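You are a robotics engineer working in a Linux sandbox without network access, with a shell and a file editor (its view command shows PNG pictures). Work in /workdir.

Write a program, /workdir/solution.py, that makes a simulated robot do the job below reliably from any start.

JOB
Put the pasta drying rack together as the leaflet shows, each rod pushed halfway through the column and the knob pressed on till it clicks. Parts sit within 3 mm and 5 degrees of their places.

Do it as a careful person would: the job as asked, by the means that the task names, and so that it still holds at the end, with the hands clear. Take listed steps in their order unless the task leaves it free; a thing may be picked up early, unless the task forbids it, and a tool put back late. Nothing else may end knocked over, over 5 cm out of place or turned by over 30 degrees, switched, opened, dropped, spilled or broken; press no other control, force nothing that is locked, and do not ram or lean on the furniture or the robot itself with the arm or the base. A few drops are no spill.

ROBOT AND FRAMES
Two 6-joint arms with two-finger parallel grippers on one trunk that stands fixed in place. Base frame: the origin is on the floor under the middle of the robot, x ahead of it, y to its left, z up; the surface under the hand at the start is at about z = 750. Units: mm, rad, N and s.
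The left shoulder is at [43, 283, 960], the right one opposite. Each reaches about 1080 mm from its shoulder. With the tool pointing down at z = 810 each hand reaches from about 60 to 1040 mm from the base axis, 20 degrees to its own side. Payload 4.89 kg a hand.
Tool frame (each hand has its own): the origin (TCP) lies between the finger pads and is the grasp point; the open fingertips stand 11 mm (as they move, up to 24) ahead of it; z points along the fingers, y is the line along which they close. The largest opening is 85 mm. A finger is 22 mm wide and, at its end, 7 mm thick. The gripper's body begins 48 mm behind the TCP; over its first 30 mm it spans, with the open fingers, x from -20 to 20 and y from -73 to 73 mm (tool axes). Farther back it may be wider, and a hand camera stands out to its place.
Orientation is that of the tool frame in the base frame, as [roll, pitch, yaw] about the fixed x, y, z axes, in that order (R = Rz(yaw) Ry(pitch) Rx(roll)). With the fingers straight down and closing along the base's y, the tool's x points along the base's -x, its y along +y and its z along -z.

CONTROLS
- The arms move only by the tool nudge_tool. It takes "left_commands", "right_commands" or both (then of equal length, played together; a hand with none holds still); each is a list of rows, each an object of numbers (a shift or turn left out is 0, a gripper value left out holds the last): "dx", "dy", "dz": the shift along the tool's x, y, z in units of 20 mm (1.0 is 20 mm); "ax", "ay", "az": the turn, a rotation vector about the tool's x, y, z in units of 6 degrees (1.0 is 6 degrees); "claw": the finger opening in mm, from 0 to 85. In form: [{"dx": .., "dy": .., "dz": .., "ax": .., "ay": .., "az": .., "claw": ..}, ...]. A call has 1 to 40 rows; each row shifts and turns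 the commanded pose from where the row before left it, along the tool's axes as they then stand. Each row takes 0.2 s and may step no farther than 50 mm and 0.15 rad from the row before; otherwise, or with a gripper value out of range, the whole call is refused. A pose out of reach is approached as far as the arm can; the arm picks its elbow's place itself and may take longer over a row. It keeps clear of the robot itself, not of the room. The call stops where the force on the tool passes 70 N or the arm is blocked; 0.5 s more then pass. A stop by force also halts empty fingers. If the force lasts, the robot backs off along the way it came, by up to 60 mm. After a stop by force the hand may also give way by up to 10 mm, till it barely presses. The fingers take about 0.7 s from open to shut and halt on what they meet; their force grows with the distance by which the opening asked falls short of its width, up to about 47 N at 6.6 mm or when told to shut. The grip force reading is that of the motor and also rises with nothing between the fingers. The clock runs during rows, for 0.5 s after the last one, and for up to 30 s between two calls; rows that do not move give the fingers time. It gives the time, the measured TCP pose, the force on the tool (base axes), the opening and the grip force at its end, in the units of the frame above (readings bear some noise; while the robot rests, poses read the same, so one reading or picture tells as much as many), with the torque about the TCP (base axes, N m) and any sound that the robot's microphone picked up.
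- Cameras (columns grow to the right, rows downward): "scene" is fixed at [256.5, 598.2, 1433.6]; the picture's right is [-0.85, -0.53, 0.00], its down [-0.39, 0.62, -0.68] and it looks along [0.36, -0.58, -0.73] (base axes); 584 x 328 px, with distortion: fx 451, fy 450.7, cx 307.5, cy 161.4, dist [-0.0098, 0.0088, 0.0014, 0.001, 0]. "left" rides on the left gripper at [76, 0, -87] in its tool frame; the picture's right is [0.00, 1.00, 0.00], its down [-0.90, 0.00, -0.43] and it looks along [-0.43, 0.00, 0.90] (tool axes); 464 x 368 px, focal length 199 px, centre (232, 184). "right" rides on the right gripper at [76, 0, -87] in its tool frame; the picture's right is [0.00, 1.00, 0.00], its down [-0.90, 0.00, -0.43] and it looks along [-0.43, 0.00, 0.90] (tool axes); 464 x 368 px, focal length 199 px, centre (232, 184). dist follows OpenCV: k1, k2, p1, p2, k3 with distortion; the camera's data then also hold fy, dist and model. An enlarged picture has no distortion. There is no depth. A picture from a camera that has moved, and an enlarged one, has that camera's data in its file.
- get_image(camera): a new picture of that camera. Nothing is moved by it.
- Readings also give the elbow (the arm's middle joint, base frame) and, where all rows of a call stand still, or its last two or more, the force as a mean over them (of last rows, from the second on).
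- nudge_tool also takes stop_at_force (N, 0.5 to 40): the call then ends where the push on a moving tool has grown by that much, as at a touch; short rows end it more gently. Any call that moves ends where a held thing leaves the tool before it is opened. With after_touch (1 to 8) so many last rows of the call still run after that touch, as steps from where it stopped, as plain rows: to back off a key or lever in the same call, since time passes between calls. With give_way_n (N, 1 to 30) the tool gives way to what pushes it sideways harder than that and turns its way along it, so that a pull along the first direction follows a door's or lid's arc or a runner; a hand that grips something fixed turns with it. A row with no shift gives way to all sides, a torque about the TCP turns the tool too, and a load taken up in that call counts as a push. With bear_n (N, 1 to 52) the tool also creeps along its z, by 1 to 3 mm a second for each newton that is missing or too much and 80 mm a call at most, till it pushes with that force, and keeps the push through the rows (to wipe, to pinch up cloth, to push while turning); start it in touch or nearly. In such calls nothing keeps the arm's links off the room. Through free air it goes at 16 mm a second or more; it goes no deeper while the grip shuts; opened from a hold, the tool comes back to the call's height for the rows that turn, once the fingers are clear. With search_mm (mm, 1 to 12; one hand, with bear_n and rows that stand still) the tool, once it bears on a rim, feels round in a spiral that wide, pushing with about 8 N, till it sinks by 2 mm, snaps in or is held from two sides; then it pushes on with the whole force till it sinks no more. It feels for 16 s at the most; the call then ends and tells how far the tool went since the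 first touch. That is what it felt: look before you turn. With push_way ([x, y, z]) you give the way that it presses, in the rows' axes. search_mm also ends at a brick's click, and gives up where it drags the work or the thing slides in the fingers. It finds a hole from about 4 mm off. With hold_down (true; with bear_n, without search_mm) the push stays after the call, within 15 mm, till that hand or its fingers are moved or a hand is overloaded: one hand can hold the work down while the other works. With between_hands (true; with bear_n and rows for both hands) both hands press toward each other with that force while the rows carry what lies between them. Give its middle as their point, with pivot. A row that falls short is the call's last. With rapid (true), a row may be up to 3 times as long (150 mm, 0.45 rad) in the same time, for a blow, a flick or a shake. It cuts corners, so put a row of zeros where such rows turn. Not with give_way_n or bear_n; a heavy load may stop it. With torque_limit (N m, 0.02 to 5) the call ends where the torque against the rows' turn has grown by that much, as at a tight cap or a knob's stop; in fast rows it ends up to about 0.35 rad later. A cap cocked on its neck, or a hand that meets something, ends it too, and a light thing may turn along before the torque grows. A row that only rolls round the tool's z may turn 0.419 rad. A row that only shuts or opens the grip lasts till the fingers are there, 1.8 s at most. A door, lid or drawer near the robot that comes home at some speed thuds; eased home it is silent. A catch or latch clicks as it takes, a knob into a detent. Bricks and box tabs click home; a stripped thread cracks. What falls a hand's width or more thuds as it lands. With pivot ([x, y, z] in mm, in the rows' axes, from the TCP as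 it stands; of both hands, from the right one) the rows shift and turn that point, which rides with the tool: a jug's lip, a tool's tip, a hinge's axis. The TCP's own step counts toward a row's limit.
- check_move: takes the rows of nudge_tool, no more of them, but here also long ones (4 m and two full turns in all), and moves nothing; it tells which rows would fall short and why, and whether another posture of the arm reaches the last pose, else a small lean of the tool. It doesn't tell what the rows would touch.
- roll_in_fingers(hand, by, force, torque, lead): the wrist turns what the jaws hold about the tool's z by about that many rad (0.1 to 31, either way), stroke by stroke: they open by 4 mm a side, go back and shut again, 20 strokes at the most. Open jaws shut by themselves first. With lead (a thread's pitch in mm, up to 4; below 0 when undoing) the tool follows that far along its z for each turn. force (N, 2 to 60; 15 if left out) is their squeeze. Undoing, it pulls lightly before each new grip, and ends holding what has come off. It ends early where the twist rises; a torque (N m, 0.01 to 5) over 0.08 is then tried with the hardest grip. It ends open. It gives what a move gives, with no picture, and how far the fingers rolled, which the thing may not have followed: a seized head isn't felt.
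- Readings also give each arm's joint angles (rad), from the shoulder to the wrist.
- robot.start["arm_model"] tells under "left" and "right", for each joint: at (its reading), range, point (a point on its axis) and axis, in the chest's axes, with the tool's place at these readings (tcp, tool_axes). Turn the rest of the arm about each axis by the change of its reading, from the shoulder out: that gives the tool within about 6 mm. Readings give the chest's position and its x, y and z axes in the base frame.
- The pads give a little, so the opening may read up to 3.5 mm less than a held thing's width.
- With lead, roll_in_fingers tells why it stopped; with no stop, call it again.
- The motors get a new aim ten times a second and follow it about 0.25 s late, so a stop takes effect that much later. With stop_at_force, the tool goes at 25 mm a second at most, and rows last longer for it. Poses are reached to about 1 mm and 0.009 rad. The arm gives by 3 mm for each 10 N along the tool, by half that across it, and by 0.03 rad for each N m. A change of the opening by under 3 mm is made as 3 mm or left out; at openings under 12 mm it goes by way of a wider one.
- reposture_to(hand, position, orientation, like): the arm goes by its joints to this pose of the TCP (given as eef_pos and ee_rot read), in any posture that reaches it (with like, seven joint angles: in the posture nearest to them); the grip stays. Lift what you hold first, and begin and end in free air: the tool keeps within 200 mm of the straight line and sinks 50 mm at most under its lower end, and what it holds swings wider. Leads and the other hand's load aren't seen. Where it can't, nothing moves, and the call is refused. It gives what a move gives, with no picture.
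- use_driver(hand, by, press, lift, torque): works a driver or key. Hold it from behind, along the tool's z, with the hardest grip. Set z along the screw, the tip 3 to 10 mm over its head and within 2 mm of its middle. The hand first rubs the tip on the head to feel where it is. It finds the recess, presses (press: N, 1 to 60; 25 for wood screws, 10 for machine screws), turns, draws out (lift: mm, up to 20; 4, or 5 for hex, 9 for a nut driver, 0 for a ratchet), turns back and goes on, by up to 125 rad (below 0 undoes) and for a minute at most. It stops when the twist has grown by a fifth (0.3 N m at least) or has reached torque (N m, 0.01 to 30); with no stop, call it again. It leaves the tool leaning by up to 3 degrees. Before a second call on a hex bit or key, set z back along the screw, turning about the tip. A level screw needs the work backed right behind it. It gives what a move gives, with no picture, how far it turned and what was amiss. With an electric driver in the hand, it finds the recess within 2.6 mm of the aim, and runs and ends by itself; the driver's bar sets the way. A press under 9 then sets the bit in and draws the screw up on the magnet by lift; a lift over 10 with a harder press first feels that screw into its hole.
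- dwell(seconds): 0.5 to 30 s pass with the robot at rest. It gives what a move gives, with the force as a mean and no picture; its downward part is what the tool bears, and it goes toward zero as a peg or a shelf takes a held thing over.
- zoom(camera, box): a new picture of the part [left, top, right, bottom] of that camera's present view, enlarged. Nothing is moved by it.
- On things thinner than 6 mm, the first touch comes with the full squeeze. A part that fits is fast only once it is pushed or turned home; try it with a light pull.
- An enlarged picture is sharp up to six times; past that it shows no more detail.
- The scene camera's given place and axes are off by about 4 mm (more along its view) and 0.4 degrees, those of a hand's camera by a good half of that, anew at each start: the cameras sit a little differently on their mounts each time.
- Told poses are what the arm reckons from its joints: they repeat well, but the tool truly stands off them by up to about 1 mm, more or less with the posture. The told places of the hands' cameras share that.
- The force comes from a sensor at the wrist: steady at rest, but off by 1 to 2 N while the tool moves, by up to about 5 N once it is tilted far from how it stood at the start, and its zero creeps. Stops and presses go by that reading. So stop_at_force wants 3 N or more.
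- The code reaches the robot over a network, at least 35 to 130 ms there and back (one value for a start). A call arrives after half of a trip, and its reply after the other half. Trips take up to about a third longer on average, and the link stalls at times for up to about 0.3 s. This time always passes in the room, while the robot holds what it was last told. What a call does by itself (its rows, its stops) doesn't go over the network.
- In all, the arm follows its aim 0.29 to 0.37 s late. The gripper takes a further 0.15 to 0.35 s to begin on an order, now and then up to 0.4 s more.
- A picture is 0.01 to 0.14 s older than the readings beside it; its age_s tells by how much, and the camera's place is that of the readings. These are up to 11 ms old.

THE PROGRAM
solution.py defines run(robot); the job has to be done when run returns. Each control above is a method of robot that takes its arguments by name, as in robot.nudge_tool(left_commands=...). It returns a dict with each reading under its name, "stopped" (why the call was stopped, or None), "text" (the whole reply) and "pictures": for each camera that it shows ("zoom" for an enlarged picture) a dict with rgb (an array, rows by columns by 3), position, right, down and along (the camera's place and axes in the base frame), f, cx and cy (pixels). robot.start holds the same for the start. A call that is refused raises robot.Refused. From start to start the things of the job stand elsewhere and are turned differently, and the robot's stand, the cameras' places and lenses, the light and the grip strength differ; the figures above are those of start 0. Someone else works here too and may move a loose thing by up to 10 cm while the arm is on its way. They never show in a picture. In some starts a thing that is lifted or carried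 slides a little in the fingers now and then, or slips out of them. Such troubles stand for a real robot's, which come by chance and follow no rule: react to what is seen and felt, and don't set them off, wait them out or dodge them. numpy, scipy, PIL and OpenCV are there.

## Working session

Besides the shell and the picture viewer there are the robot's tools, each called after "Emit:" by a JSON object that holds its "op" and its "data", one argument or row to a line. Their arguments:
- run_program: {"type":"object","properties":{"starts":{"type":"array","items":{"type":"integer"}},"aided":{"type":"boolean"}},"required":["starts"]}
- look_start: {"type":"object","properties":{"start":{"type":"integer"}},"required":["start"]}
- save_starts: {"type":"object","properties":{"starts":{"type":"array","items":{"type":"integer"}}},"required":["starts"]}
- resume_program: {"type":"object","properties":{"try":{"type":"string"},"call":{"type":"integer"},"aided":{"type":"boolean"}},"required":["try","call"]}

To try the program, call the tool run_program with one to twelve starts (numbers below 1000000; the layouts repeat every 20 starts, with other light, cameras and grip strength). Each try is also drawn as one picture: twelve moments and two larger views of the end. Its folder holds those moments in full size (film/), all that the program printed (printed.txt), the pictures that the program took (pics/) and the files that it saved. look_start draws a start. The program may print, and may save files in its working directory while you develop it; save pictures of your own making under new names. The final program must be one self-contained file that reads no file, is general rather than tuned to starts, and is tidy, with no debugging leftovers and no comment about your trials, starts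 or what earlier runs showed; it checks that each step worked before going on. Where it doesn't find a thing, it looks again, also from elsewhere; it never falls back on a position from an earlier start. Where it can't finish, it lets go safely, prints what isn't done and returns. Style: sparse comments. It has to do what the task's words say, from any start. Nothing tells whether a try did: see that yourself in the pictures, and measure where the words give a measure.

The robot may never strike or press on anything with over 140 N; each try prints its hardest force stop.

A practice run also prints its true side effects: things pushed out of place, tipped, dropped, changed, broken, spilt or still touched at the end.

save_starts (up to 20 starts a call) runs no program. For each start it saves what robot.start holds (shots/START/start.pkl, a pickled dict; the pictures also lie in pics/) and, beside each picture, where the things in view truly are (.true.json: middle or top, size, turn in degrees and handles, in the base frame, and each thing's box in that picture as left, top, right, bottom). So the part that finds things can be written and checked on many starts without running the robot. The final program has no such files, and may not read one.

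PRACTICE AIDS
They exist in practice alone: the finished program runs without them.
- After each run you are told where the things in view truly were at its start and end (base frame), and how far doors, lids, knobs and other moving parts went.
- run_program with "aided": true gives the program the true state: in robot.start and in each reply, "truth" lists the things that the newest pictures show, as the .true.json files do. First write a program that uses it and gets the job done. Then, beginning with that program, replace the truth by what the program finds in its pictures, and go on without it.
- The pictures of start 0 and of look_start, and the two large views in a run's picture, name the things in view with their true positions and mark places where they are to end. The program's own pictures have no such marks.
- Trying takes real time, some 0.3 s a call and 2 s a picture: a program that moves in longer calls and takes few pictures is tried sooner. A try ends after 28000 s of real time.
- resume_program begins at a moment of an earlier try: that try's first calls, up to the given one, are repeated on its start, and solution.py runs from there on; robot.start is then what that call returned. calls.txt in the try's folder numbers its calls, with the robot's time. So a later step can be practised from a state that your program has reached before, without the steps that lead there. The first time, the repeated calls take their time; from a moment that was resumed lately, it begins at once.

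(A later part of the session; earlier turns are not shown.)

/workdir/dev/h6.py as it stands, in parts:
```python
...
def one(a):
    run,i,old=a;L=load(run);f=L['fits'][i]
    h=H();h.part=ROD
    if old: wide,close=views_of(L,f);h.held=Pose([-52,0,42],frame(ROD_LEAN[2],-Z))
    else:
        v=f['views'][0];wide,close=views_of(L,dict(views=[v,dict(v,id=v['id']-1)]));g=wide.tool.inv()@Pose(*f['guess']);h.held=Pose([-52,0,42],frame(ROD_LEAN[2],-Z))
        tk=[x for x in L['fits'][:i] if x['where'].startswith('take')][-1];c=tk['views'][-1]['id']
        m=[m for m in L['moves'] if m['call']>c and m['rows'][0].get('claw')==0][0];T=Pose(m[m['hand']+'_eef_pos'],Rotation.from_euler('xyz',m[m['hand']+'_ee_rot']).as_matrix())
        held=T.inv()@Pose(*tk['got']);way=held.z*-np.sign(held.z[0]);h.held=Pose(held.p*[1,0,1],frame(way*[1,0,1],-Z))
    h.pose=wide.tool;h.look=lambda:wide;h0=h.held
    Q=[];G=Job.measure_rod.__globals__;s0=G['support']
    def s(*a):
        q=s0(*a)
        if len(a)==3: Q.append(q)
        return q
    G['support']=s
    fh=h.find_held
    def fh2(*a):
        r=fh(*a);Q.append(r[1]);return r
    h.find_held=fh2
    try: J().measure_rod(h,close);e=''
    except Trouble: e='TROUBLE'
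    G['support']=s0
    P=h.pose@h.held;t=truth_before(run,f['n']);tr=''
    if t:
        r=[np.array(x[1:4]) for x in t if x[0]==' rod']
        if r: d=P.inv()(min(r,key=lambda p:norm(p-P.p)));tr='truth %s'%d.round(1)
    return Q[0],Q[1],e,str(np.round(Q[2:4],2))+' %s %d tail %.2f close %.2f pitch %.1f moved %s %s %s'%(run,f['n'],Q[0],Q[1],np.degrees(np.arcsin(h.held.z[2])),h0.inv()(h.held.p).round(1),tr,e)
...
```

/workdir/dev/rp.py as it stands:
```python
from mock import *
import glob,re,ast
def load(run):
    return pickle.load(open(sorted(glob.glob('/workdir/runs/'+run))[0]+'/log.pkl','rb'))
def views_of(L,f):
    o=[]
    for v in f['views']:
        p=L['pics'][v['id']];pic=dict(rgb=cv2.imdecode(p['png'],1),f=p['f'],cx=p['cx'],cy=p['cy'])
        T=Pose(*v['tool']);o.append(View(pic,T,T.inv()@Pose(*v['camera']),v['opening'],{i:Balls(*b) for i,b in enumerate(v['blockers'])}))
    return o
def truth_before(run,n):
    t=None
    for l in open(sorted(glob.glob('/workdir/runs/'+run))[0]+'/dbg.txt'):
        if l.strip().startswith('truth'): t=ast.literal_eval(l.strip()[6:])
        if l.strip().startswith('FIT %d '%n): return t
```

```bash
cd /workdir/dev; sed -n 1,430p m5_job.py
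```

```text
# ---------------------------------------------------------------- finding the parts

class Cell:
    """The robot, and what is known of the things on the table."""

    def __init__(self, robot):
        self.robot, self.reading, self.sounds = robot, robot.start, ""
        self.random, self.doubt = np.random.default_rng(0), 0.0
        self.things = {"table": Box(Pose([850, 0, TABLE - 100]), [600, 900, 100]),
                       "trunk": Box(Pose([0, 0, 400]), [170, 560, 405]),
                       "mast": Box(Pose([-90, 0, 1200]), [50, 50, 500]),
                       "head": Box(Pose([-60, 0, 1600]), [100, 95, 200])}
        self.places, self.bare, self.table, self.leaflet, self.rack = {}, [], None, None, None
        self.left, self.right = Hand(self, "left"), Hand(self, "right")
        self.left.other, self.right.other = self.right, self.left
        self.fitted, self.dropped, self.tray = {}, set(), None

    @property
    def carrier(self):
        return next((hand for hand in (self.left, self.right) if hand.part), None)

    @property
    def free_hand(self):
        return self.left if self.right.pinch else self.right

    def cheapest(self, options, purpose):
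        options = [(price + self.doubt * self.random.random(), choice) for price, choice in options if price < np.inf]
        if not options:
            raise Cramped(f"there is no room {purpose}")
        return min(options, key=lambda option: option[0])[1]

    def with_either(self, hand, action):
        """Tries it with that hand, then with the other arm out of the way, then with the other hand."""
        with suppress(Cramped):
            return hand, action(hand)
        self.unsteady()
        with suppress(Cramped):
            hand.other.park()
            return hand, action(hand)
        hand.park()
        return hand.other, action(hand.other)

    def unsteady(self):
        for hand in (self.left, self.right):
            if hand.pinch:
                hand.pinch = None
                hand.claw(50)
                hand.slide(hand.haven)

    def fall_risk(self, points):
        return np.exp(-np.maximum(depth_inside(self.table, points), 0) / 70) + (points[..., 2] - TABLE) / 2000

    def note_dropped(self, part, place):
        self.places[part.name] = place
        self.dropped.add(part)

    def forget(self, prefix):
        self.things = {name: thing for name, thing in self.things.items() if not name.startswith(prefix)}

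    def survey(self):
        views = []
        for hand in (self.left, self.right):
            shots = [(hand.plain, hand.pose)]
            eye = np.array([520, -230 * hand.arm.side, 1330]) + self.doubt * self.random.uniform(-80, 80, 3)
            for tilt in rad([3, 28]):
                R = rot(-tilt * Y) @ DOWN
                hand.travel(Pose(eye - R @ MOUNT.p, R))
                shots.append((hand.picture(), hand.pose))
            hand.calibrate([picture for picture, _ in shots])
            views += [View(picture, pose, hand.mount, 85) for picture, pose in shots[1:]]
        self.table, self.leaflet = table_outline(views), find_leaflet(views)
        if self.leaflet is None:
            raise Trouble("the leaflet's stand is not in sight")
        sheet = self.leaflet @ Pose(LEAFLET_SLOPE / 2, frame(LEAFLET_SLOPE, X))
        self.things["leaflet"] = Box(sheet, [6, LEAFLET_HALF + 6, norm(LEAFLET_SLOPE) / 2 + 3])
        self.things["leaflet base"] = Box(self.leaflet @ Pose(97 * X), [100, LEAFLET_HALF + 6, 4])
        for part in (FOOT, COLUMN, ROD, KNOB):
            spots = [spot for view in views[::2] for spot in self.spot(part, view)]
            if spots:
                top = max(score for score, _ in spots) - (0.2 if part is ROD else 0)
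                self.places[part.name] = np.median([pose.p for score, pose in spots if score >= top], axis=0)
        self.bare = np.vstack([bare_spots(view) for view in views])
        self.right.park()
        self.find_rack()

    def spot(self, part, view):
        """Rough poses of what looks like that part, as (score, pose), likeliest first."""
        ground = view.on_level(view.pixels(), TABLE + 25)
        usable = (view.sees(ground) & (depth_inside(self.table, ground) > -25)).astype(np.uint8)
        sheet = view.project(self.leaflet(leaflet_border(5).reshape(-1, 3)))
        cv2.fillConvexPoly(usable, cv2.convexHull(np.clip(sheet, -9e3, 9e3).astype(np.int32)), 0)
        usable = (usable > 0) & (view.unblocked() if part is ROD else True)
        if part is KNOB:
            return [(score, Pose(view.on_level(uv, TABLE + 22))) for score, uv in red_blobs(view, usable)]
        return [(score, Pose(middle, frame(way, Z))) for score, middle, way in find_bars(view, usable, *part.bar)]

    def locate(self, part, hand, study):
        """Looks where the part was last, then all over the table. Gives what study makes of it."""
        last = self.places.get(part.name, np.array([600, 0, TABLE]))
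        grid = sorted((np.array([x, y, TABLE]) for x in (520, 800) for y in (0, 330, -330, 600, -600)),
                      key=lambda place: norm(place - last))
        agenda = [(place, 0) for place in [last] + grid]
        distance = 300 if part in (FOOT, KNOB) and not self.fitted else 420
        while agenda:
            place, followed = agenda.pop(0)
            place = np.r_[place[:2], TABLE + 25]
            with suppress(Cramped):
                nearer = hand.other if place[1] * hand.arm.side > 200 else hand
                looker, _ = self.with_either(nearer, lambda hand: hand.peer(place, distance))
                view = looker.look()
                spots = self.spot(part, view)
                if part is ROD:
                    spots = self.sort_rods(spots)
                found = study(looker, view, [spot for spot in spots if norm(spot[1].p - place) < 170])
                if found:
                    return found
                agenda[:0] = [(pose.p, followed + 1) for _, pose in spots[:2 - followed] if norm(pose.p - place) > 40]
        self.dropped.discard(part)
        raise Trouble(f"the {part.name} is nowhere to be seen")

    def find_rack(self):
        self.place_rack(self.locate(FOOT, self.left, self.study_foot))

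    def place_rack(self, rack):
        self.rack, self.places["foot"] = rack, rack.p
        self.things["foot"] = Box(rack.back(FOOT_THICK / 2), [FOOT_HALF, FOOT_HALF, FOOT_THICK / 2])
        self.forget("fitted")
        for name, (part, pose) in self.fitted.items():
            self.things[f"fitted {name}"] = part.solid(rack @ pose)

    def note_fitted(self, name, part=None, pose=None):
        """Keeps track of what sits in the rack, in the rack's frame; without a part, of what does not after all."""
        self.fitted.pop(name, None)
        if part:
            self.fitted[name] = part, pose
        self.place_rack(self.rack)

    def inspect(self, name, points, bearings, judge):
        """Looks at a fitted part from the side, and again from elsewhere where judge does not find it."""
        for again, slants in enumerate(((55, 45, 35), (35, 45, 25), (45, 60, 30))):
            hand, _ = self.with_either(self.free_hand, lambda hand: hand.peer(points, 330, slants, bearings, again > 0))
            found = judge(hand)
            if found is not None:
                return found
        self.note_dropped(self.fitted[name][0], self.rack.p)
        self.note_fitted(name)
        raise Trouble(f"the {name} is not in its place")

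    def study_foot(self, hand, view, spots):
        for _, rough in spots[:2]:
            foot, quality = fit([view], foot_outline, Pose(rough.p, frame(Z, rough.z)), (25, 25, 0, 0, 0, 8))
            if quality < 0.6:
                continue
            turns = [foot.turned(Z * turn, foot.p) for turn in circle(4)]
            if self.fitted:
                return min(turns, key=self.rack.apart)
            close = hand.zoom(foot.p, 30)
            wood = np.median(close.tone, axis=(0, 1))
            cut = [np.mean(norm(sample(close.tone, close.project(turn(MORTISE_ENDS))) - wood, axis=2) > 35)
                   for turn in turns[:2]]
            if np.ptp(cut) > 0.25:
                return turns[int(np.argmax(cut))]
        return None

    def settle_height(self, hand, views, outline, pose, middle):
        """Adds a picture from across a long part, which may lie at any height and slope."""
        pivot = Pose(middle, frame(pose.z, views[0].camera.p - middle))
        ends = pivot([-ROD_HALF * Z, ROD_HALF * Z])
        hand.peer(ends, 380, (35, 25, 45), azimuth(pose.z) + rad([60, 90, 120, 240, 270, 300]), elsewhere=True)
        views.append(hand.zoom(ends, 45))
        return fit(views, outline, pose, (35, 3, 25, 1, 15, 0), pivot, 6000)

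    def study_column(self, hand, view, spots):
        for _, rough in spots[:2]:
            views = [hand.zoom(rough([-140 * Z, 140 * Z]), 40)]
            guesses = [rough.turned(Z * flip, rough.p).back(125) for flip in (0, np.pi)]
            shafts = [fit(views, shaft_outline, guess, (25, 10, 25, 4, 0, 0), rough) for guess in guesses]
            shaft, quality = best(shafts)
            if COLUMN in self.dropped and quality > 0.25:
                shaft, _ = self.settle_height(hand, views, shaft_outline, shaft, shaft(COLUMN.middle))
                shafts = [(shaft.turned(flip * shaft.x, shaft(COLUMN_TOP / 2 * Z)), 0) for flip in (0, np.pi)]
            results = []
            for shaft, _ in shafts:
                rolls = [shaft @ Pose(R=rot(Z * roll)) for roll in circle(18) / 2]
                column, _ = best(search(views, column_outline, roll, (0, 0, 12, 0, 0, 5), count=80) for roll in rolls)
                results.append(fit(views, column_outline, column, (1, 1, 2, 0, 0, 6)))
            column, quality = best(results)
            if quality > (0.6 if len(views) == 1 else 0.5):
                for _, knob in self.spot(KNOB, view)[:1]:
                    self.things["knob"], self.places["knob"] = Capsule(knob([-5 * Z, 5 * Z]), 17), knob.p
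                if COLUMN not in self.dropped and abs(column.p[2] - COLUMN_REST) < 4:
                    self.place_board(Pose([*column.p[:2], TABLE], frame(Z, column.z)))
                return column, views
        return None

    def place_board(self, board):
        self.things["board"] = Box(board @ Pose([125, 16, 0]), [160, 75, 8])
        self.things["board peg"] = Box(board @ Pose([62, 57, 0]), [5, 5, 18])
        for along in (35, 125):
            self.things[f"board cradle {along}"] = Box(board @ Pose(along * X), [6, 28, 25])

    def place_tray(self, tray):
        self.tray, self.things["tray"] = tray, Box(tray, [160, 125, 8])
        for side in (-1, 1):
            self.things[f"tray rail {side}"] = Box(tray @ Pose(side * TRAY_RAILS * X), [5, 118, 25])

    def racked(self, rod):
        x, y, _ = (self.tray.inv() @ rod).p
        return abs(rod.z @ self.tray.y) < 0.03 and abs(x) < 40 and abs(y) < 110 and abs(wrap(y - 20, TRAY_PITCH)) < 6

    def sort_rods(self, spots):
        """Leaves out the tray's rails, and the rods in the tray while a dropped one, which may lie on them, is about."""
        if self.tray:
            spots = [(score, rod) for score, rod in spots
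                     if abs(rod.z @ self.tray.x) > 0.04 or abs(abs(self.tray.inv()(rod.p)[0]) - TRAY_RAILS) > 6]
        self.forget("rod")
        self.things.update({f"rod {i}": ROD.solid(rod) for i, (score, rod) in enumerate(spots) if score > 0.7})
        if self.tray and ROD in self.dropped:
            return [spot for spot in spots if not self.racked(spot[1])]
        return sorted(spots, key=lambda spot: (-min(spot[0], 0.75), norm(spot[1].p - self.rack.p)))

    def study_rod(self, hand, view, spots):
        for _, rough in spots[:3]:
            views = [hand.zoom(rough([-ROD_HALF * Z, ROD_HALF * Z]), 45 if ROD in self.dropped else 25)]
            pivot = Pose(rough.p, frame(rough.z, view.camera.p - rough.p))
            rod, quality = fit(views, rod_outline, rough, (25, 4, 35, 2, 0, 0), pivot, 4000)
            level = quality > 0.8 and abs(rod.p[2] - ROD_REST) < 4 and ROD not in self.dropped
            if not level and support(views, rod_sides, rod) > 0.5:
                rod, quality = self.settle_height(hand, views, rod_outline, rod, rod.p)
            if quality > 0.55:
                others = {name: rod.inv()(thing.ends) for name, thing in self.things.items() if name.startswith("rod")}
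                for name, ends in others.items():
                    if np.abs(ends[:, 1]).max() < 15:
                        del self.things[name]
                row = [round(ends[0, 1] / TRAY_PITCH) for ends in others.values() if abs(ends[0, 1] - ends[1, 1]) < 8]
                if level and len(row) > 3 and np.ptp(row) == 5:
                    middle = rod((max(row) - 2.5) * TRAY_PITCH * Y)
                    self.place_tray(Pose([*middle[:2], TABLE], frame(Z, rod.z)))
                return rod, views
        return None

    def study_knob(self, hand, view, spots):
        for _, rough in spots[:1]:
            views = [hand.zoom(rough.p, 30)]
            sight = unit(view.camera.p - rough.p)
            bearings = [bearing for bearing in circle(12) if between(slanted(rad(40), bearing), sight) > 0.5]
            hand, _ = self.with_either(hand, lambda hand: hand.peer(rough.p, 230 + 60 * self.doubt, (45, 35), bearings))
            views.append(hand.zoom(rough.p, 40))
            knob, quality = find_knob(views)
            if quality > 0.45:
                return knob, views
        return None


# ---------------------------------------------------------------- the job

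ROD_GRIPS, STAND_OFF, KNOB_BERTH = (60, 80, 100, 120, 135), ROD_HALF + COLUMN_RADIUS + 30, 205.0
ROD_LEAN, SWINGS = rad(30), range(-36, 37, 12)


def astride(way, lean, roll):
    """Tool axes for a grasp across something that lies along that way, with the wrist leaning that way."""
    return frame(way, Z) @ rot(Z * roll) @ frame(-np.cos(lean) * X - np.sin(lean) * Z, -Z)


def grasp_at(point, R, width, room, depth):
    """Tool pose with that point between the pads, drawn back till the fingertips stay within the room below it."""
    corner = 11 * abs(R[2, 0]) + (width / 2 + 12) * abs(R[2, 1])
    return Pose(point, R).back(max(depth, fingertip(width) - (room - corner) / -R[2, 2]))


class Job(Cell):
    def take(self, hand, part, pose, views, choose_grasp, reach, spare=SPARE):
        def approach(hand):
            grasp = choose_grasp(hand, pose)
            hand.claw(part.width + spare)
            hand.travel(grasp.back(APPROACH))
            return grasp

        for _ in range(3):
            self.places[part.name] = pose(part.middle)
            hand, grasp = self.with_either(hand, approach)
            near = hand.zoom(pose.p, 35) if part is KNOB else hand.look()
            pivot = Pose(grasp.p, frame(Z, np.cross(grasp.y, Z)))
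            planned, pose = pose, fit(views + [near], part.outline, pose, reach, pivot)[0]
            if fit([near], part.outline, pose, (1.5, 1.5, 1.5, 0, 0, 0), count=300)[1] < 0.3:
                raise Trouble(f"the {part.name} is not where it was")
            if pose.apart(planned) < 8:
                break
        else:
            raise Trouble(f"the {part.name} does not lie still")
        grasp = pose @ planned.inv() @ grasp
        hand.slide(grasp.back(40))
        if not hand.slide(hand.aim + (grasp.p - hand.pose.p), feel=6) and norm(hand.pose.p - grasp.p) > 3:
            raise Trouble(f"the fingers met something beside the {part.name}")
        hand.claw(0)
        if not hand.grips(part):
            raise Trouble(f"the fingers missed the {part.name}")
        hand.part, hand.held, hand.source = part, hand.pose.inv() @ pose, (hand.pose, pose)
        self.dropped.discard(part)
        hand.haven = hand.aim + LIFT
        hand.slide(hand.haven, 9)

    def fetch(self, hand, part, study, choose_grasp, reach):
        """Picks up a rod or the column. One that lies too awkwardly for that is laid out in the open instead."""
        pose, views = self.locate(part, hand, study)
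        try:
            self.take(hand, part, pose, views, choose_grasp, reach)
        except Cramped:
            self.take(hand, part, pose, views, partial(self.any_grasp, part), reach, SPARE / 2)
            self.lay_out(self.carrier)
            raise

    def any_grasp(self, part, hand, pose):
        things, shape, options = hand.obstacles(), gripper_balls(part.width + SPARE / 2), []
        alongs = np.linspace(-0.45, 0.45, 9) * part.bar[1]
        for along, side, lean, roll in product(alongs, (1, -1), rad([0, 25, -25, 50, -50]), rad([0, 20, -20])):
            point = pose(part.middle + along * Z)
            grasp = grasp_at(point, astride(side * pose.z, lean, roll), part.width, part.width / 2 - 1, 9)
            if grasp.inv()(point)[2] < fingertip(part.width) + 1:
                price = hand.cost([grasp.back(APPROACH), grasp + 2 * Z, grasp + LIFT], shape, things)
                options.append((price + hand.detour(grasp) + abs(along) / 50 + abs(lean) + 2 * abs(roll), grasp))
        return self.cheapest(options, f"to grasp the {part.name}")

    def roomy_spots(self, hand, near, things):
        room = np.min([thing.distance(self.bare) for thing in things if thing is not self.things["table"]], axis=0)
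        price = (norm(self.bare - near, axis=1) + np.abs(norm(self.bare - hand.arm.base, axis=1) - 600)
                 + 600 * self.fall_risk(self.bare) - 4 * np.minimum(room, 150))
        usable = (room > 70) & (norm(self.bare - self.rack.p, axis=1) > KNOB_BERTH + 30)
        return self.bare[usable][np.argsort(price[usable])][:16:5]

    def lay_out(self, hand):
        part, things, options = hand.part, hand.obstacles(), []
        pose = hand.pose @ hand.held
        grip = Pose(pose(part.middle), frame(pose.z, Z)).inv() @ hand.pose
        for spot, bearing in product(self.roomy_spots(hand, pose.p, things), circle(12)):
            tool = Pose(spot + part.width / 2 * Z, frame(heading(bearing), Z)) @ grip
            price = hand.cost([tool + LIFT, tool + 4 * Z, tool.back(APPROACH)], hand.shape(), things)
            options.append((price + hand.detour(tool) + abs(wrap(bearing)), tool))
        self.set_down(hand, self.cheapest(options, f"to lay the {part.name} down"))
        self.dropped.add(part)

    def set_down(self, hand, tool, lift=LIFT):
        part = hand.part
        self.places[part.name] = tool(hand.held(part.middle))
        hand.travel(tool + lift)
        hand.slide(tool + 15 * Z, feel=12)
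        hand.slide(tool + -1.5 * Z, 2.5, feel=4)
        hand.release(part)

    def firmness(self):
        return min(13 + 15 * self.doubt, 30)

    def measure_held(self, hand, views, play, swings=SWINGS):
        pose, quality = hand.find_held(views, hand.part.outline, play, swings)
        hand.held = hand.pose.inv() @ pose
        if quality < 0.3:
            self.put_back()
            raise Trouble("a part has shifted in the fingers")
        return pose

    # -------- column

    def column_seats(self, hand, held):
        things = hand.obstacles(skip=("arm", "foot", "table"))
        for turn in (0, np.pi):
            seat = self.rack.turned(Z * turn, self.rack.p)
            tool = seat @ held.inv()
            yield (hand.cost([tool + 60 * Z, tool], hand.shape(COLUMN, held), things)
                   + hand.cost([tool.back(APPROACH)], gripper_balls(60), things)), seat

    def column_grasp(self, hand, column):
        things, options = hand.obstacles(), []
        for along, lean, roll, room in product((90, 75, 102, 62), rad([30, 42, 18]), rad([0, 15, -15, 30, -30]), (22, 15)):
            grasp = grasp_at(column(along * Z), astride(column.z, lean, roll), COLUMN.width, room, 5)
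            depth = grasp.inv()(column(along * Z))[2]
            price = hand.cost([grasp.back(APPROACH), grasp], gripper_balls(COLUMN.width + SPARE), things)
            if price < np.inf and depth < 16:
                price += abs(along - 90) / 60 + abs(lean - rad(30)) + abs(roll) + depth / 10
                options.append((price + min(price for price, _ in self.column_seats(hand, grasp.inv() @ column)), grasp))
        return self.cheapest(options, "to grasp the column")

    def insert_column(self):
        if not self.carrier:
            self.fetch(self.left, COLUMN, self.study_column, self.column_grasp, (6, 6, 10, 1, 6, 1.5))
        hand, helper = self.carrier, self.carrier.other
        for _ in range(2):
            helper.park()
            seat = self.cheapest(self.column_seats(hand, hand.held), "to stand the column up")
            hand.travel((seat + LIFT) @ hand.held.inv())
            across = azimuth(hand.pose.y) + rad([0, 25, -25, 45, -45, 180, 155, 205, 135, 225])
            helper.peer(seat(90 * Z), 300, (60, 50, 40), across)
            views = [helper.look(), hand.look()]
            column = self.measure_held(hand, views, 3)
            if column.apart(seat + LIFT) < 25:
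                break
        for view in views:
            view.blockers["held"] = COLUMN.at(column)
        foot, quality = fit(views, foot_outline, seat, (6, 6, 0, 0, 0, 3))
        if quality < 0.5:
            raise Trouble("the foot is not where it was")
        seat = seat.toward(foot, 0.5 if foot.apart(seat) < 4.5 else 1)
        self.place_rack(seat)
        with suppress(Lost):
            for shift, twist in product([0 * Z] + [3 * heading(bearing) for bearing in circle(6)], rad([0, 2.2, -2.2])):
                above = seat.turned(Z * twist, seat.p) + (shift + (TENON + 6) * Z)
                hand.slide(above @ hand.held.inv())
                hand.bring(hand.held(-TENON * Z), above(-TENON * Z))
                hand.haven = hand.aim
                hand.slide(hand.aim + -(TENON + 18) * Z, 2.5, feel=self.firmness() + 10)
                if hand.pose(hand.held.p)[2] < seat.p[2] + TENON / 2:
                    break
                hand.slide(hand.haven)
            else:
                raise Trouble("the column does not go into the foot")
        self.note_fitted("column", COLUMN, Pose())
        hand.release(COLUMN)

    def stand_column(self):
        def seated(hand):
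            view = hand.zoom([self.rack.p, self.rack(COLUMN_TOP * Z)], 30)
            column, quality = fit([view.without("column")], column_outline, self.rack, (8, 8, 8, 2, 2, 3), count=6000)
            return column if quality > 0.4 else None

        if "column" not in self.fitted:
            self.insert_column()
        column = self.inspect("column", self.rack([20 * Z, 240 * Z]), circle(12), seated)
        self.place_rack(Pose(self.rack.p, frame(Z, column.x)))
```

```bash
cd /workdir/dev; sed -n 431,900p m5_job.py
```

```text
        self.right.park()
        if column.p[2] > self.rack.p[2] + 6:
            raise Trouble("the column is not fully down")

    # -------- rods

    def rod_grasp(self, hand, rod):
        things, options = hand.obstacles(), []
        for behind, side, roll, room in product(ROD_GRIPS, (1, -1), rad([0, 10, -10, 20, -20]), (15, 9, 4)):
            point = rod(-side * behind * Z)
            grasp = grasp_at(point, astride(side * rod.z, -ROD_LEAN, roll), ROD.width, room, 12)
            depth = grasp.inv()(point)[2]
            if depth < fingertip(ROD.width) + 3:
                poses = [grasp.back(APPROACH), grasp + 2 * Z, grasp + LIFT]
                price = behind / 100 + 2 * abs(roll) + depth / 8 + hand.detour(grasp)
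                options.append((price + hand.cost(poses, gripper_balls(ROD.width + SPARE), things), grasp))
        return self.cheapest(options, "to grasp the rod")

    def with_pinch(self, hand, pushes, k):
        """Picks one of the pushes, given as (price, choice, tool poses), and a pinch of the column that keeps clear of it."""
        holder = hand.other
        pushes = [(price, choice, hand.bulk(poses, gripper_balls(ROD.width + SPARE)))
                  for price, choice, poses in sorted(pushes, key=lambda push: push[0])[:14] if price < np.inf]
        things = holder.obstacles(skip=("arm", "fitted column", "fitted knob")) + [ROD.solid(self.rack @ HOLES[k])]
        pinches, options = [holder.pinch] if holder.pinch else [], []
        for slant, bearing, side in product(rad([35, 20, 50]), circle(18), (1, -1)):
            R = frame(-slanted(slant, bearing), side * heading(bearing))
            pinches.append(Pose((COLUMN_TOP - 6) * Z - R @ [3 * side, 0, fingertip(COLUMN.width) - 5], R))
        for pinch in pinches:
            tool = self.rack @ pinch
            price = holder.cost([tool.back(APPROACH), tool], gripper_balls(50), things)
            if price < np.inf:
                price += 0.6 * (pinch is not holder.pinch) + 0.5 * (pinch.x[2] > 0) + abs(between(pinch.z, -Z) - rad(35))
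                bulk = holder.bulk([tool], gripper_balls(COLUMN.width))
                for push_price, choice, swept in pushes:
                    gap = (swept.distance(bulk.centres) - 1.5 * bulk.radii).min()
                    if gap > 5:
                        options.append((price + push_price + 2 * np.exp(-gap / 15), (choice, pinch)))
        choice, pinch = self.cheapest(options, "to push the rod in")
        if pinch is not holder.pinch:
            self.steady(holder, pinch)
        return choice

    def steady(self, holder, pinch):
        """Pinches the column's top: it has play in the foot, and a rod would wedge if it tipped."""
        self.unsteady()
        holder.claw(50)
        holder.travel((self.rack @ pinch).back(APPROACH))
        column, quality = fit([holder.look().without("column")], column_outline, self.rack, (8, 8, 1, 0, 0, 1))
        if quality < 0.38:
            raise Trouble("the column is not where it was")
        if norm(column.p - self.rack.p) > 2.5:
            self.place_rack(self.rack + (column.p - self.rack.p) * [1, 1, 0])
        tool = column @ pinch
        holder.slide(tool.back(28))
        if not holder.slide(holder.aim + (tool.p - holder.pose.p), feel=8):
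            raise Trouble("the fingers met the column's top")
        holder.pinch = pinch
        holder.claw(0)
        if abs(holder.opening - COLUMN.width) > 4:
            raise Trouble("the column's top is not in the fingers")

    def fetch_rod(self):
        if self.right.pinch:
            self.unsteady()
        self.fetch(self.right, ROD, self.study_rod, self.rod_grasp, (6, 6, 12, 0, 8, 1.5))
        hand = self.carrier
        way = hand.held.z * -np.sign(hand.held.z[0])
        hand.held = Pose(hand.held.p * [1, 0, 1], frame(way * [1, 0, 1], -Z))
        if self.tray:
            self.places["rod"] = self.tray.p

    def rod_pushes(self, hand, k):
        things = hand.obstacles(skip=("arm", "fitted column"))
        for flip, roll in product((0, np.pi), rad([0, 15, -15, 30, -30, 45, -45])):
            hole = HOLES[k] @ Pose(R=rot(X * flip) @ rot(Z * roll))
            poses = [(self.rack @ hole).back(d) @ hand.held.inv() for d in (STAND_OFF + 5, 140, 70, 0)]
            leaving = [poses[-1], poses[-1].back(APPROACH)]
            price = hand.cost(poses, hand.shape(), things) + hand.cost(leaving, gripper_balls(ROD.width + SPARE), things)
            yield price + abs(roll) + 2.5 * self.fall_risk(poses[0](hand.held.p)), hole, poses + leaving[1:]

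    def measure_rod(self, hand, close):
        """The held rod's tail shows best in the plain picture, its tip in the enlarged one."""
        plain, grip, results = hand.look(), hand.pose(hand.held(hand.held.inv()(15 * Z) * Z)), []
        for swings in ([], [0]):
            rod, tail_quality = hand.find_held([plain], rod_tail, 0, swings)
            end = rod(-ROD_HALF * Z)
            tail = Pose(end, frame(grip - end - ((grip - end) @ hand.pose.y) * hand.pose.y, -hand.pose.z))
            guesses = [tail.turned(pitch * tail.y, end).back(-ROD_HALF) for pitch in rad([0, 2, -2, 4, -4])]
            rod, _ = best(search([close], ringed_outline, guess, (0, 0.5, 0, 0.6, 1.5, 0), tail, 800) for guess in guesses)
            rod, _ = fit([close], ringed_outline, rod, (0, 0.5, 0, 0.3, 0.5, 0), tail, 300)
            results.append((rod, support([close], rod_outline, rod) - max(0.5, 1.05 - tail_quality) - 0.05 * len(swings)))
        rod, surplus = best(results)
        if surplus < 0 or abs(np.arcsin(rod.z @ hand.pose.z) - ROD_LEAN) > rad(8):
            hand.held = hand.pose.inv() @ hand.find_held([plain], rod_tail, 0, SWINGS)[0]
            self.put_back()
            raise Trouble("the rod has swung in the fingers")
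        hand.held = hand.pose.inv() @ rod
        return rod

    def insert_rod(self, k):
        if not self.carrier:
            self.fetch_rod()
        hand = self.carrier
        hole = self.with_pinch(hand, self.rod_pushes(hand, k), k)
        start = self.rack @ hole @ Pose([-7, 0, -STAND_OFF])  # a little low, so that the tip does not hide the hole
        hand.travel(start @ hand.held.inv())
        close = hand.zoom([start(ROD_HALF * Z), (self.rack @ hole).p], 25)
        rod = self.measure_rod(hand, close)
        close.blockers["held"] = ROD.at(rod)
        pivot = Pose((self.rack @ hole).p, frame(start.z, Z))
        column, quality = fit([close.without("column")], column_outline, self.rack, (2, 5, 2, 1.5, 0, 0), pivot)
        if quality < 0.38:
            raise Trouble("the hole is not where it should be")
        seat, tip = column @ hole, hand.held(ROD_HALF * Z)
        entry = seat.back(ROD_HALF + COLUMN_RADIUS + 6)
        hand.slide(entry @ hand.held.inv())
        hand.bring(tip, entry(ROD_HALF * Z))
        hand.haven = hand.aim + -30 * seat.z
        with suppress(Lost):
            through = all(hand.slide(hand.aim + (seat.p - hand.pose(hand.held(ahead * Z))), feel=self.firmness())
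                          for ahead in (125, 60, 0))
            if through:
                hand.bring(hand.held.p, seat.p, seat.z)
            elif hand.slide(hand.haven, feel=25):
                raise Trouble("the rod does not slide through")
        offset = (self.rack @ HOLES[k]).inv()(hand.pose(hand.held.p))[2]
        self.note_fitted(f"rod {k + 1}", ROD, HOLES[k].back(-offset))
        hand.release(ROD)

    def rod_offset(self, k, hand):
        """How far the rod's middle lies from the column's, along the hole; None where it is not seen there."""
        name = f"rod {k + 1}"
        place, seen = self.fitted[name][1], False
        for margin in (70, 150):
            view = hand.zoom(self.rack([HOLES[k].p, place.p]), margin)
            column, quality = fit([view.without("column")], column_outline, self.rack, (5, 5, 3, 1, 1, 1), self.rack @ Pose(HOLES[k].p))
            hole = column @ HOLES[k]
            rod, rod_quality = fit([view.without(name)], rod_sides, column @ place, (2, 1, 0, 2.5, 2.5, 0), hole)
            middle = find_rings(view.without(name), rod)
            if min(quality, rod_quality) > 0.35 and middle is not None:
                return (crossing([view.camera.p, hole.p], [unit(middle - view.camera.p), hole.z]) - hole.p) @ hole.z
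            seen |= rod_quality > 0.55
        if seen or quality < 0.3:
            raise Trouble(f"the middle of {name} cannot be made out")
        return None

    def centre_rod(self, k):
        name, hole = f"rod {k + 1}", self.rack @ HOLES[k]
        rings, across = hole([-ROD_RINGS * Z, ROD_RINGS * Z]), azimuth(hole.z) + rad([70, 90, 110, 250, 270, 290])
        for tolerance in (1.5, 1.5, 1.8, 2.0, 2.3):
            offset = self.inspect(name, rings, across, partial(self.rod_offset, k))
            self.note_fitted(name, ROD, HOLES[k].back(-offset))
            if abs(offset) < tolerance:
                return
            self.shift_rod(k, offset)
        raise Trouble(f"{name} does not stay halfway")

    def rod_shifts(self, hand, k, offset):
        things = hand.obstacles(skip=("arm", f"fitted rod {k + 1}"))
        for along, lean, side, roll in product((120, 90, -90, -120), (0, 0.5), (1, -1), rad([0, 25, -25, 50, -50])):
            R = rot(Z * roll) @ frame(-np.cos(lean) * X - np.sign(along) * np.sin(lean) * Z, side * Z)
            grip = HOLES[k] @ Pose((along + offset) * Z, R).back(12)
            grasp = self.rack @ grip
            done = grasp + -offset * (self.rack @ HOLES[k]).z
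            poses = [grasp.back(APPROACH), grasp, done, done.back(APPROACH)]
            if (along + offset) * np.sign(along) > 50:
                price = hand.cost(poses, gripper_balls(ROD.width + SPARE), things) + hand.detour(grasp)
                yield price + abs(roll) - abs(along) / 200, grip, poses

    def shift_rod(self, k, offset):
        hand, name = self.free_hand, f"rod {k + 1}"
        grip = self.with_pinch(hand, self.rod_shifts(hand, k, offset), k)
        grasp, planned = self.rack @ grip, self.rack @ self.fitted[name][1]
        hand.claw(ROD.width + SPARE)
        hand.travel(grasp.back(APPROACH))
        rod, quality = fit([hand.look().without(name)], rod_sides, planned, (2, 5, 0, 2, 1, 0))
        if quality > 0.3:
            grasp = rod @ planned.inv() @ grasp
        hand.slide(grasp.back(30))
        if not hand.slide(hand.aim + (grasp.p - hand.pose.p), feel=4):
            raise Trouble("the fingers met a rod")
        hand.claw(0)
        target = hand.pose.p - offset * planned.z
        if hand.slide(hand.aim + -offset * planned.z, feel=self.firmness() + 5):
            hand.bring(0 * Z, target, planned.z)
        self.note_fitted(name, ROD, HOLES[k].back((target - hand.pose.p) @ planned.z))
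        hand.release(ROD)

    def thread_rod(self, k):
        if f"rod {k + 1}" not in self.fitted:
            self.insert_rod(k)
        self.centre_rod(k)

    def check_rods(self):
        middle = self.rack(HOLES[3].p)
        self.unsteady()
        self.left.park()
        hand, _ = self.with_either(self.right, lambda hand: hand.peer(middle, 360, (0, 15, 30)))
        view = hand.zoom(middle, ROD_HALF + 35)
        view.blockers.clear()
        rack, _ = fit([view], spokes_outline, self.rack, (6, 6, 6, 1.5, 1.5, 3), Pose(middle))
        for k, hole in enumerate(HOLES):
            rod, quality = fit([view], rod_outline, rack @ hole, (0.5, 1, 2.5, 1.5, 0.5, 0))
            if quality < 0.3 or abs((rod.p - rack(hole.p)) @ rod.z) > 2.2:
                self.thread_rod(k)

    # -------- knob

    def knob_grasps(self, hand, knob, leans):
        things = hand.obstacles(skip=("knob",))
        for turn, lean, depth in product(circle(16), rad(leans), (9, 16)):
            R = frame(-Z, heading(azimuth(knob.z) + turn)) @ rot(Y * lean)
            grasp = grasp_at(knob.p, R, KNOB.width, knob_height(knob.z) - 2, depth)
            price = hand.cost([grasp.back(APPROACH), grasp + Z, grasp + LIFT], gripper_balls(KNOB.width + SPARE), things)
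            yield price + hand.detour(grasp) + 4 * abs(grasp.y @ knob.z) + depth / 10, grasp

    def knob_rests(self, hand, held, near):
        """Tool poses that leave the knob on the bare table, upright or else on its side."""
        things = hand.obstacles(skip=("knob",))
        leans = wrap(np.arctan2(held.z[0], -held.z[2]) - np.array([0, KNOB_LYING, -KNOB_LYING, np.pi]))
        for lean, spot, bearing in product(leans, self.roomy_spots(hand, near, things), circle(8)):
            if abs(lean) < rad(68):
                R = frame(-Z, heading(bearing)) @ rot(Y * lean) @ held.R
                tool = Pose(spot + knob_height(R[:, 2]) * Z, R) @ held.inv()
                price = hand.cost([tool + LIFT, tool + Z, tool.back(APPROACH)], gripper_balls(KNOB.width + SPARE), things)
                yield price + 5 * between(R[:, 2], Z) + lean ** 2 + hand.detour(tool), tool

    def measure_knob(self, hand, close):
        """Between the fingers the knob looks a little farther off than it is."""
        before = hand.pose(hand.held.p)
        knob = self.measure_held(hand, [close], 2, (-12, 0, 12))
        sight = unit(knob.p - close.camera.p)
        knob = knob + np.clip((before - knob.p) @ sight, -3, -1) * sight
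        hand.held = hand.pose.inv() @ knob
        return knob

    def rest_knob(self, hand):
        self.set_down(hand, self.cheapest(self.knob_rests(hand, hand.held, hand.pose.p), "to set the knob down"))

    def turning_grasp(self, hand, knob):
        wanted = 0 if knob.z[2] > 0.7 else rad(40) if knob.z[2] > -0.7 else rad(50)
        grasps = [(price + 3 * abs(between(grasp.z, -Z) - wanted), grasp)
                  for price, grasp in self.knob_grasps(hand, knob, np.arange(-60, 61, 10)) if price < np.inf]
        options = [(price + min((p for p, _ in self.knob_rests(hand, grasp.inv() @ knob, knob.p)), default=np.inf), grasp)
                   for price, grasp in sorted(grasps, key=lambda option: option[0])[:20]]
        return self.cheapest(options, "to turn the knob over")

    def ready_knob(self, berth=KNOB_BERTH):
        """Gets the knob upright, by way of its side if need be, and clear of where the rods will stand out."""
        for _ in range(6):
            if not self.carrier:
                knob, views = self.locate(KNOB, self.left, self.study_knob)
                self.things["knob"], self.places["knob"] = KNOB.solid(knob), knob.p
                if knob.z[2] > 0.9 and norm(knob.p - self.rack.p) > berth:
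                    return knob, views
                self.take(self.left, KNOB, knob, views, self.turning_grasp, (5, 5, 4, 0, 0, 6))
            hand = self.carrier
            self.forget("knob")
            self.measure_knob(hand, hand.zoom(hand.pose(hand.held.p), 32))
            self.rest_knob(hand)
        raise Trouble("the knob does not stay upright")

    def knob_seats(self, hand, held):
        things = hand.obstacles(skip=("fitted column", "fitted knob", "knob", "arm"))
        for turn in circle(16):
            seat = self.rack @ Pose(KNOB_SEAT.p, rot(Z * turn))
            tool = seat @ held.inv()
            yield hand.cost([tool + 40 * Z, tool], gripper_balls(46), things) + hand.detour(tool), seat

    def knob_grasp(self, hand, knob):
        grasps = self.knob_grasps(hand, knob, [0, 15, -15, 30, -30, 45, -45, 60, -60])
        return self.cheapest([(price + 2 * between(grasp.z, -Z), grasp) for price, grasp in grasps], "to grasp the knob")

    def press_home(self, hand):
        touch = hand.aim
        for _ in range(8):
            if "snap" in self.sounds or hand.read("ft_force")[2] > 52:
                break
            hand.slide(hand.aim + -3 * Z, 1.5)
        hand.slide(touch, 4)

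    def mount_knob(self):
        self.unsteady()
        if not self.carrier:
            self.right.park()
            self.take(self.left, KNOB, *self.ready_knob(0), self.knob_grasp, (5, 5, 4, 0, 0, 6))
        hand = self.carrier
        self.forget("knob")
        hand.other.park()
        for _ in range(2):
            seat = self.cheapest(self.knob_seats(hand, hand.held), "to put the knob on")
            tool = seat @ hand.held.inv()
            hand.travel(tool + (30 * Z - 20 * unit(tool.x * [1, 1, 0])))
            close = hand.zoom([seat.p - KNOB_BASE * Z, hand.pose(hand.held.p)], 28)
            knob = self.measure_knob(hand, close)
            if between(knob.z, Z) < rad(10):
                break
        close.blockers["held"] = KNOB.at(knob)
        column, quality = fit([close.without("column")], column_outline, self.rack, (6, 6, 1, 0, 0, 0))
        if quality < 0.35:
            raise Trouble("the column is not where it was")
        seat, self.sounds = seat + (column.p - self.rack.p), ""
        with suppress(Lost):
            hand.slide((seat + (PEG + 5) * Z) @ hand.held.inv())
            hand.bring(hand.held(-KNOB_BASE * Z), seat.p + (PEG + 5 - KNOB_BASE) * Z)
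            hand.haven = hand.aim + 15 * Z
            hand.slide(hand.aim + -(PEG + 12) * Z, 1.5, feel=8)
            height = hand.pose(hand.held.p)[2] - seat.p[2]
            if height < 6:
                self.press_home(hand)
            if height > 3 and "snap" not in self.sounds:
                raise Trouble("the knob does not go over the peg")
        self.note_fitted("knob", KNOB, KNOB_SEAT)
        hand.release(KNOB)
        hand.park()

    def push_knob(self):
        """Presses the loose knob down with the tips of the shut fingers."""
        hand = self.left
        held = Pose((fingertip(0) + KNOB_PROFILE[-1, 0]) * Z, DOWN)
        tool = self.cheapest(self.knob_seats(hand, held), "to press the knob") @ held.inv()
        hand.other.park()
        hand.claw(50)
        hand.travel(tool + 30 * Z)
        seat = self.rack @ KNOB_SEAT
        knob, quality = fit([hand.zoom(seat.p, 30).without("knob")], knob_outline, seat, (8, 8, 1, 0, 0, 0))
        if quality < 0.4:
            raise Trouble("the knob is not where it was")
        hand.claw(0)
        hand.slide(tool + (knob.p - seat.p + 8 * Z))
        hand.slide(hand.aim + -12 * Z, 1.5, feel=5)
        self.press_home(hand)
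        hand.slide(hand.haven)

    def fit_knob(self):
        def seated(hand):
            seat = self.rack @ KNOB_SEAT
            knob, quality = fit([hand.zoom(seat.p, 40).without("knob")], knob_outline, seat, (8, 8, 3, 5, 5, 0))
            return knob if quality > 0.4 else None

        if "knob" not in self.fitted:
            self.mount_knob()
        self.inspect("knob", self.rack(KNOB_SEAT.p), circle(12), seated)
        if "snap" not in self.sounds:
            self.push_knob()
        if "snap" not in self.sounds:
            raise Trouble("the knob has not clicked")

    # -------- setbacks

    def back_out(self):
        for hand in (self.free_hand, self.free_hand.other):
            if hand.pinch:
                self.unsteady()
            if hand.aim.apart(hand.haven) > 3:
                if hand.part is None:
                    hand.claw(min(hand.opening + 20, 85))
                if not hand.slide(hand.haven, feel=25) and hand.part:
                    hand.claw(hand.part.width + SPARE)
                    hand.slide(hand.aim.back(APPROACH), feel=25)
                hand.haven = hand.aim

    def put_back(self):
        """A long part that has swung in the fingers comes level again as it is lowered onto its old place."""
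        hand = self.carrier
        if hand and hand.part is KNOB:
            self.rest_knob(hand)
        elif hand:
            tool, place = hand.source
            lowest = [hand.part.solid(pose).ends[:, 2].min() for pose in (place, tool @ hand.held)]
            self.set_down(hand, tool, LIFT + 1.3 * max(lowest[0] - lowest[1], 0) * Z)

    def attempt(self, step):
        trouble, failures = None, 0
        for _ in range(10):
            self.doubt = 0.3 * failures
            try:
                if trouble:
                    self.back_out()
                if failures in (2, 4, 6) and not isinstance(trouble, Lost):
                    self.put_back()
                    if self.rack:
                        self.right.park()
                        self.find_rack()
                step()
                return None
            except (Trouble, self.robot.Refused) as setback:
                trouble = setback
                failures += not isinstance(trouble, Lost)
                if failures > 6:
                    break
        return trouble

    def withdraw(self):
        for action in (self.back_out, self.put_back, self.back_out, self.left.park, self.right.park):
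            with suppress(Trouble, self.robot.Refused):
                action()


def run(robot):
    job = Job(robot)
    steps = [("finding the parts", job.survey), ("the column", job.stand_column), ("readying the knob", job.ready_knob),
             *((f"rod {k + 1}", partial(job.thread_rod, k)) for k in range(6)),
             ("the knob", job.fit_knob), ("the last check of the rods", job.check_rods)]
    for i, (_, step) in enumerate(steps):
        reason = job.attempt(step)
        if reason:
            print(f"Not done: {', '.join(name for name, _ in steps[i:])} ({reason}).")
            break
    job.withdraw()
```

```bash
cd /workdir/dev; sed -i 's/ROD_LEAN\[2\]/slanted(rad(60),np.pi)/g' h6.py; time python3 h6.py '0[12][234567]_' 2>&1 | tail -40
```

```text
150
[0.81 0.47] 014_start4 115 tail 0.80 close 0.59 pitch 24.3 moved [ 1.3 -1.3  6.2] truth [-12.6   1.7  -0.5] 
[0.6 1. ] 015_start43 24 tail 0.60 close 1.00 pitch 29.9 moved [-0.3 -0.1  0.6]  
[0.77 0.59] 015_start45 17 tail 0.77 close 0.59 pitch 29.3 moved [-1.5 -0.1  1.3]  
[0.55 0.48] 015_start45 61 tail 0.21 close 0.52 pitch 39.0 moved [-0.7  0.  12.4]  TROUBLE
[0.47 1.  ] 015_start45 65 tail 0.29 close 0.56 pitch 57.2 moved [-50.7  -0.3   6.4]  TROUBLE
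[0.56 0.71] 015_start50 34 tail 0.56 close 0.71 pitch 30.4 moved [-0.7  0.1 -0.1]  
[0.82 0.65] 015_start50 44 tail 0.82 close 0.65 pitch 30.0 moved [-2.5  0.3 -0.1]  
[0.64 0.88] 015_start50 54 tail 0.64 close 0.88 pitch 30.4 moved [-1.5  0.   0.4]  
[0.81 0.65] 015_start50 62 tail 0.81 close 0.65 pitch 30.4 moved [-0.8  0.  -0.8]  
[0.86 0.59] 015_start59 60 tail 0.86 close 0.59 pitch 30.1 moved [-0.4  0.   0.9]  
[0.48 0.8 ] 017_start2 112 tail 0.47 close 0.80 pitch 30.1 moved [ 0.2  0.4 -0.6] truth [-0.8 -0.7  0.7] 
[0.43 0.84] 017_start2 124 tail 0.43 close 0.84 pitch 29.9 moved [ 0.3  0.3 -0.5] truth [-0.4  0.   0.2] 
[0.56 0.86] 017_start2 137 tail 0.56 close 0.86 pitch 30.3 moved [ 0.3 -0.   0. ] truth [ 0.  -0.5  0.2] 
[0.43 0.53] 017_start7 70 tail 0.30 close 0.47 pitch 47.5 moved [-23.4   0.1  -1.9] truth [-0.9 -0.1 -2. ] TROUBLE
[0.51 1.  ] 022_start60 25 tail 0.51 close 1.00 pitch 30.3 moved [-1.2  0.  -0.4]  
[0.3 1. ] 022_start61 25 tail 0.30 close 1.00 pitch 30.0 moved [ 0.5  0.  -0.7]  
[0.64 1.  ] 022_start61 44 tail 0.64 close 1.00 pitch 29.8 moved [-0.4 -0.   0.6]  
[0.86 0.59] 022_start61 76 tail 0.86 close 0.59 pitch 30.1 moved [ 0.3  0.1 -0.4]  
[0.43 0.77] 022_start63 25 tail 0.43 close 0.77 pitch 30.3 moved [ 0.3  0.1 -2.4]  
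[0.38 1.  ] 022_start63 39 tail 0.38 close 1.00 pitch 30.1 moved [-0.4  0.1 -0.6]  
[0.86 0.65] 022_start63 49 tail 0.86 close 0.65 pitch 29.7 moved [-0.7  0.1  0.6]  
[0.64 0.88] 022_start63 62 tail 0.64 close 0.88 pitch 29.6 moved [-0.8  0.2  0.7]  
[0.86 0.65] 022_start69 46 tail 0.86 close 0.65 pitch 29.8 moved [-0.7  0.1  0.7]  
real	0m40.488s
user	1m15.879s
sys	0m1.998s
```

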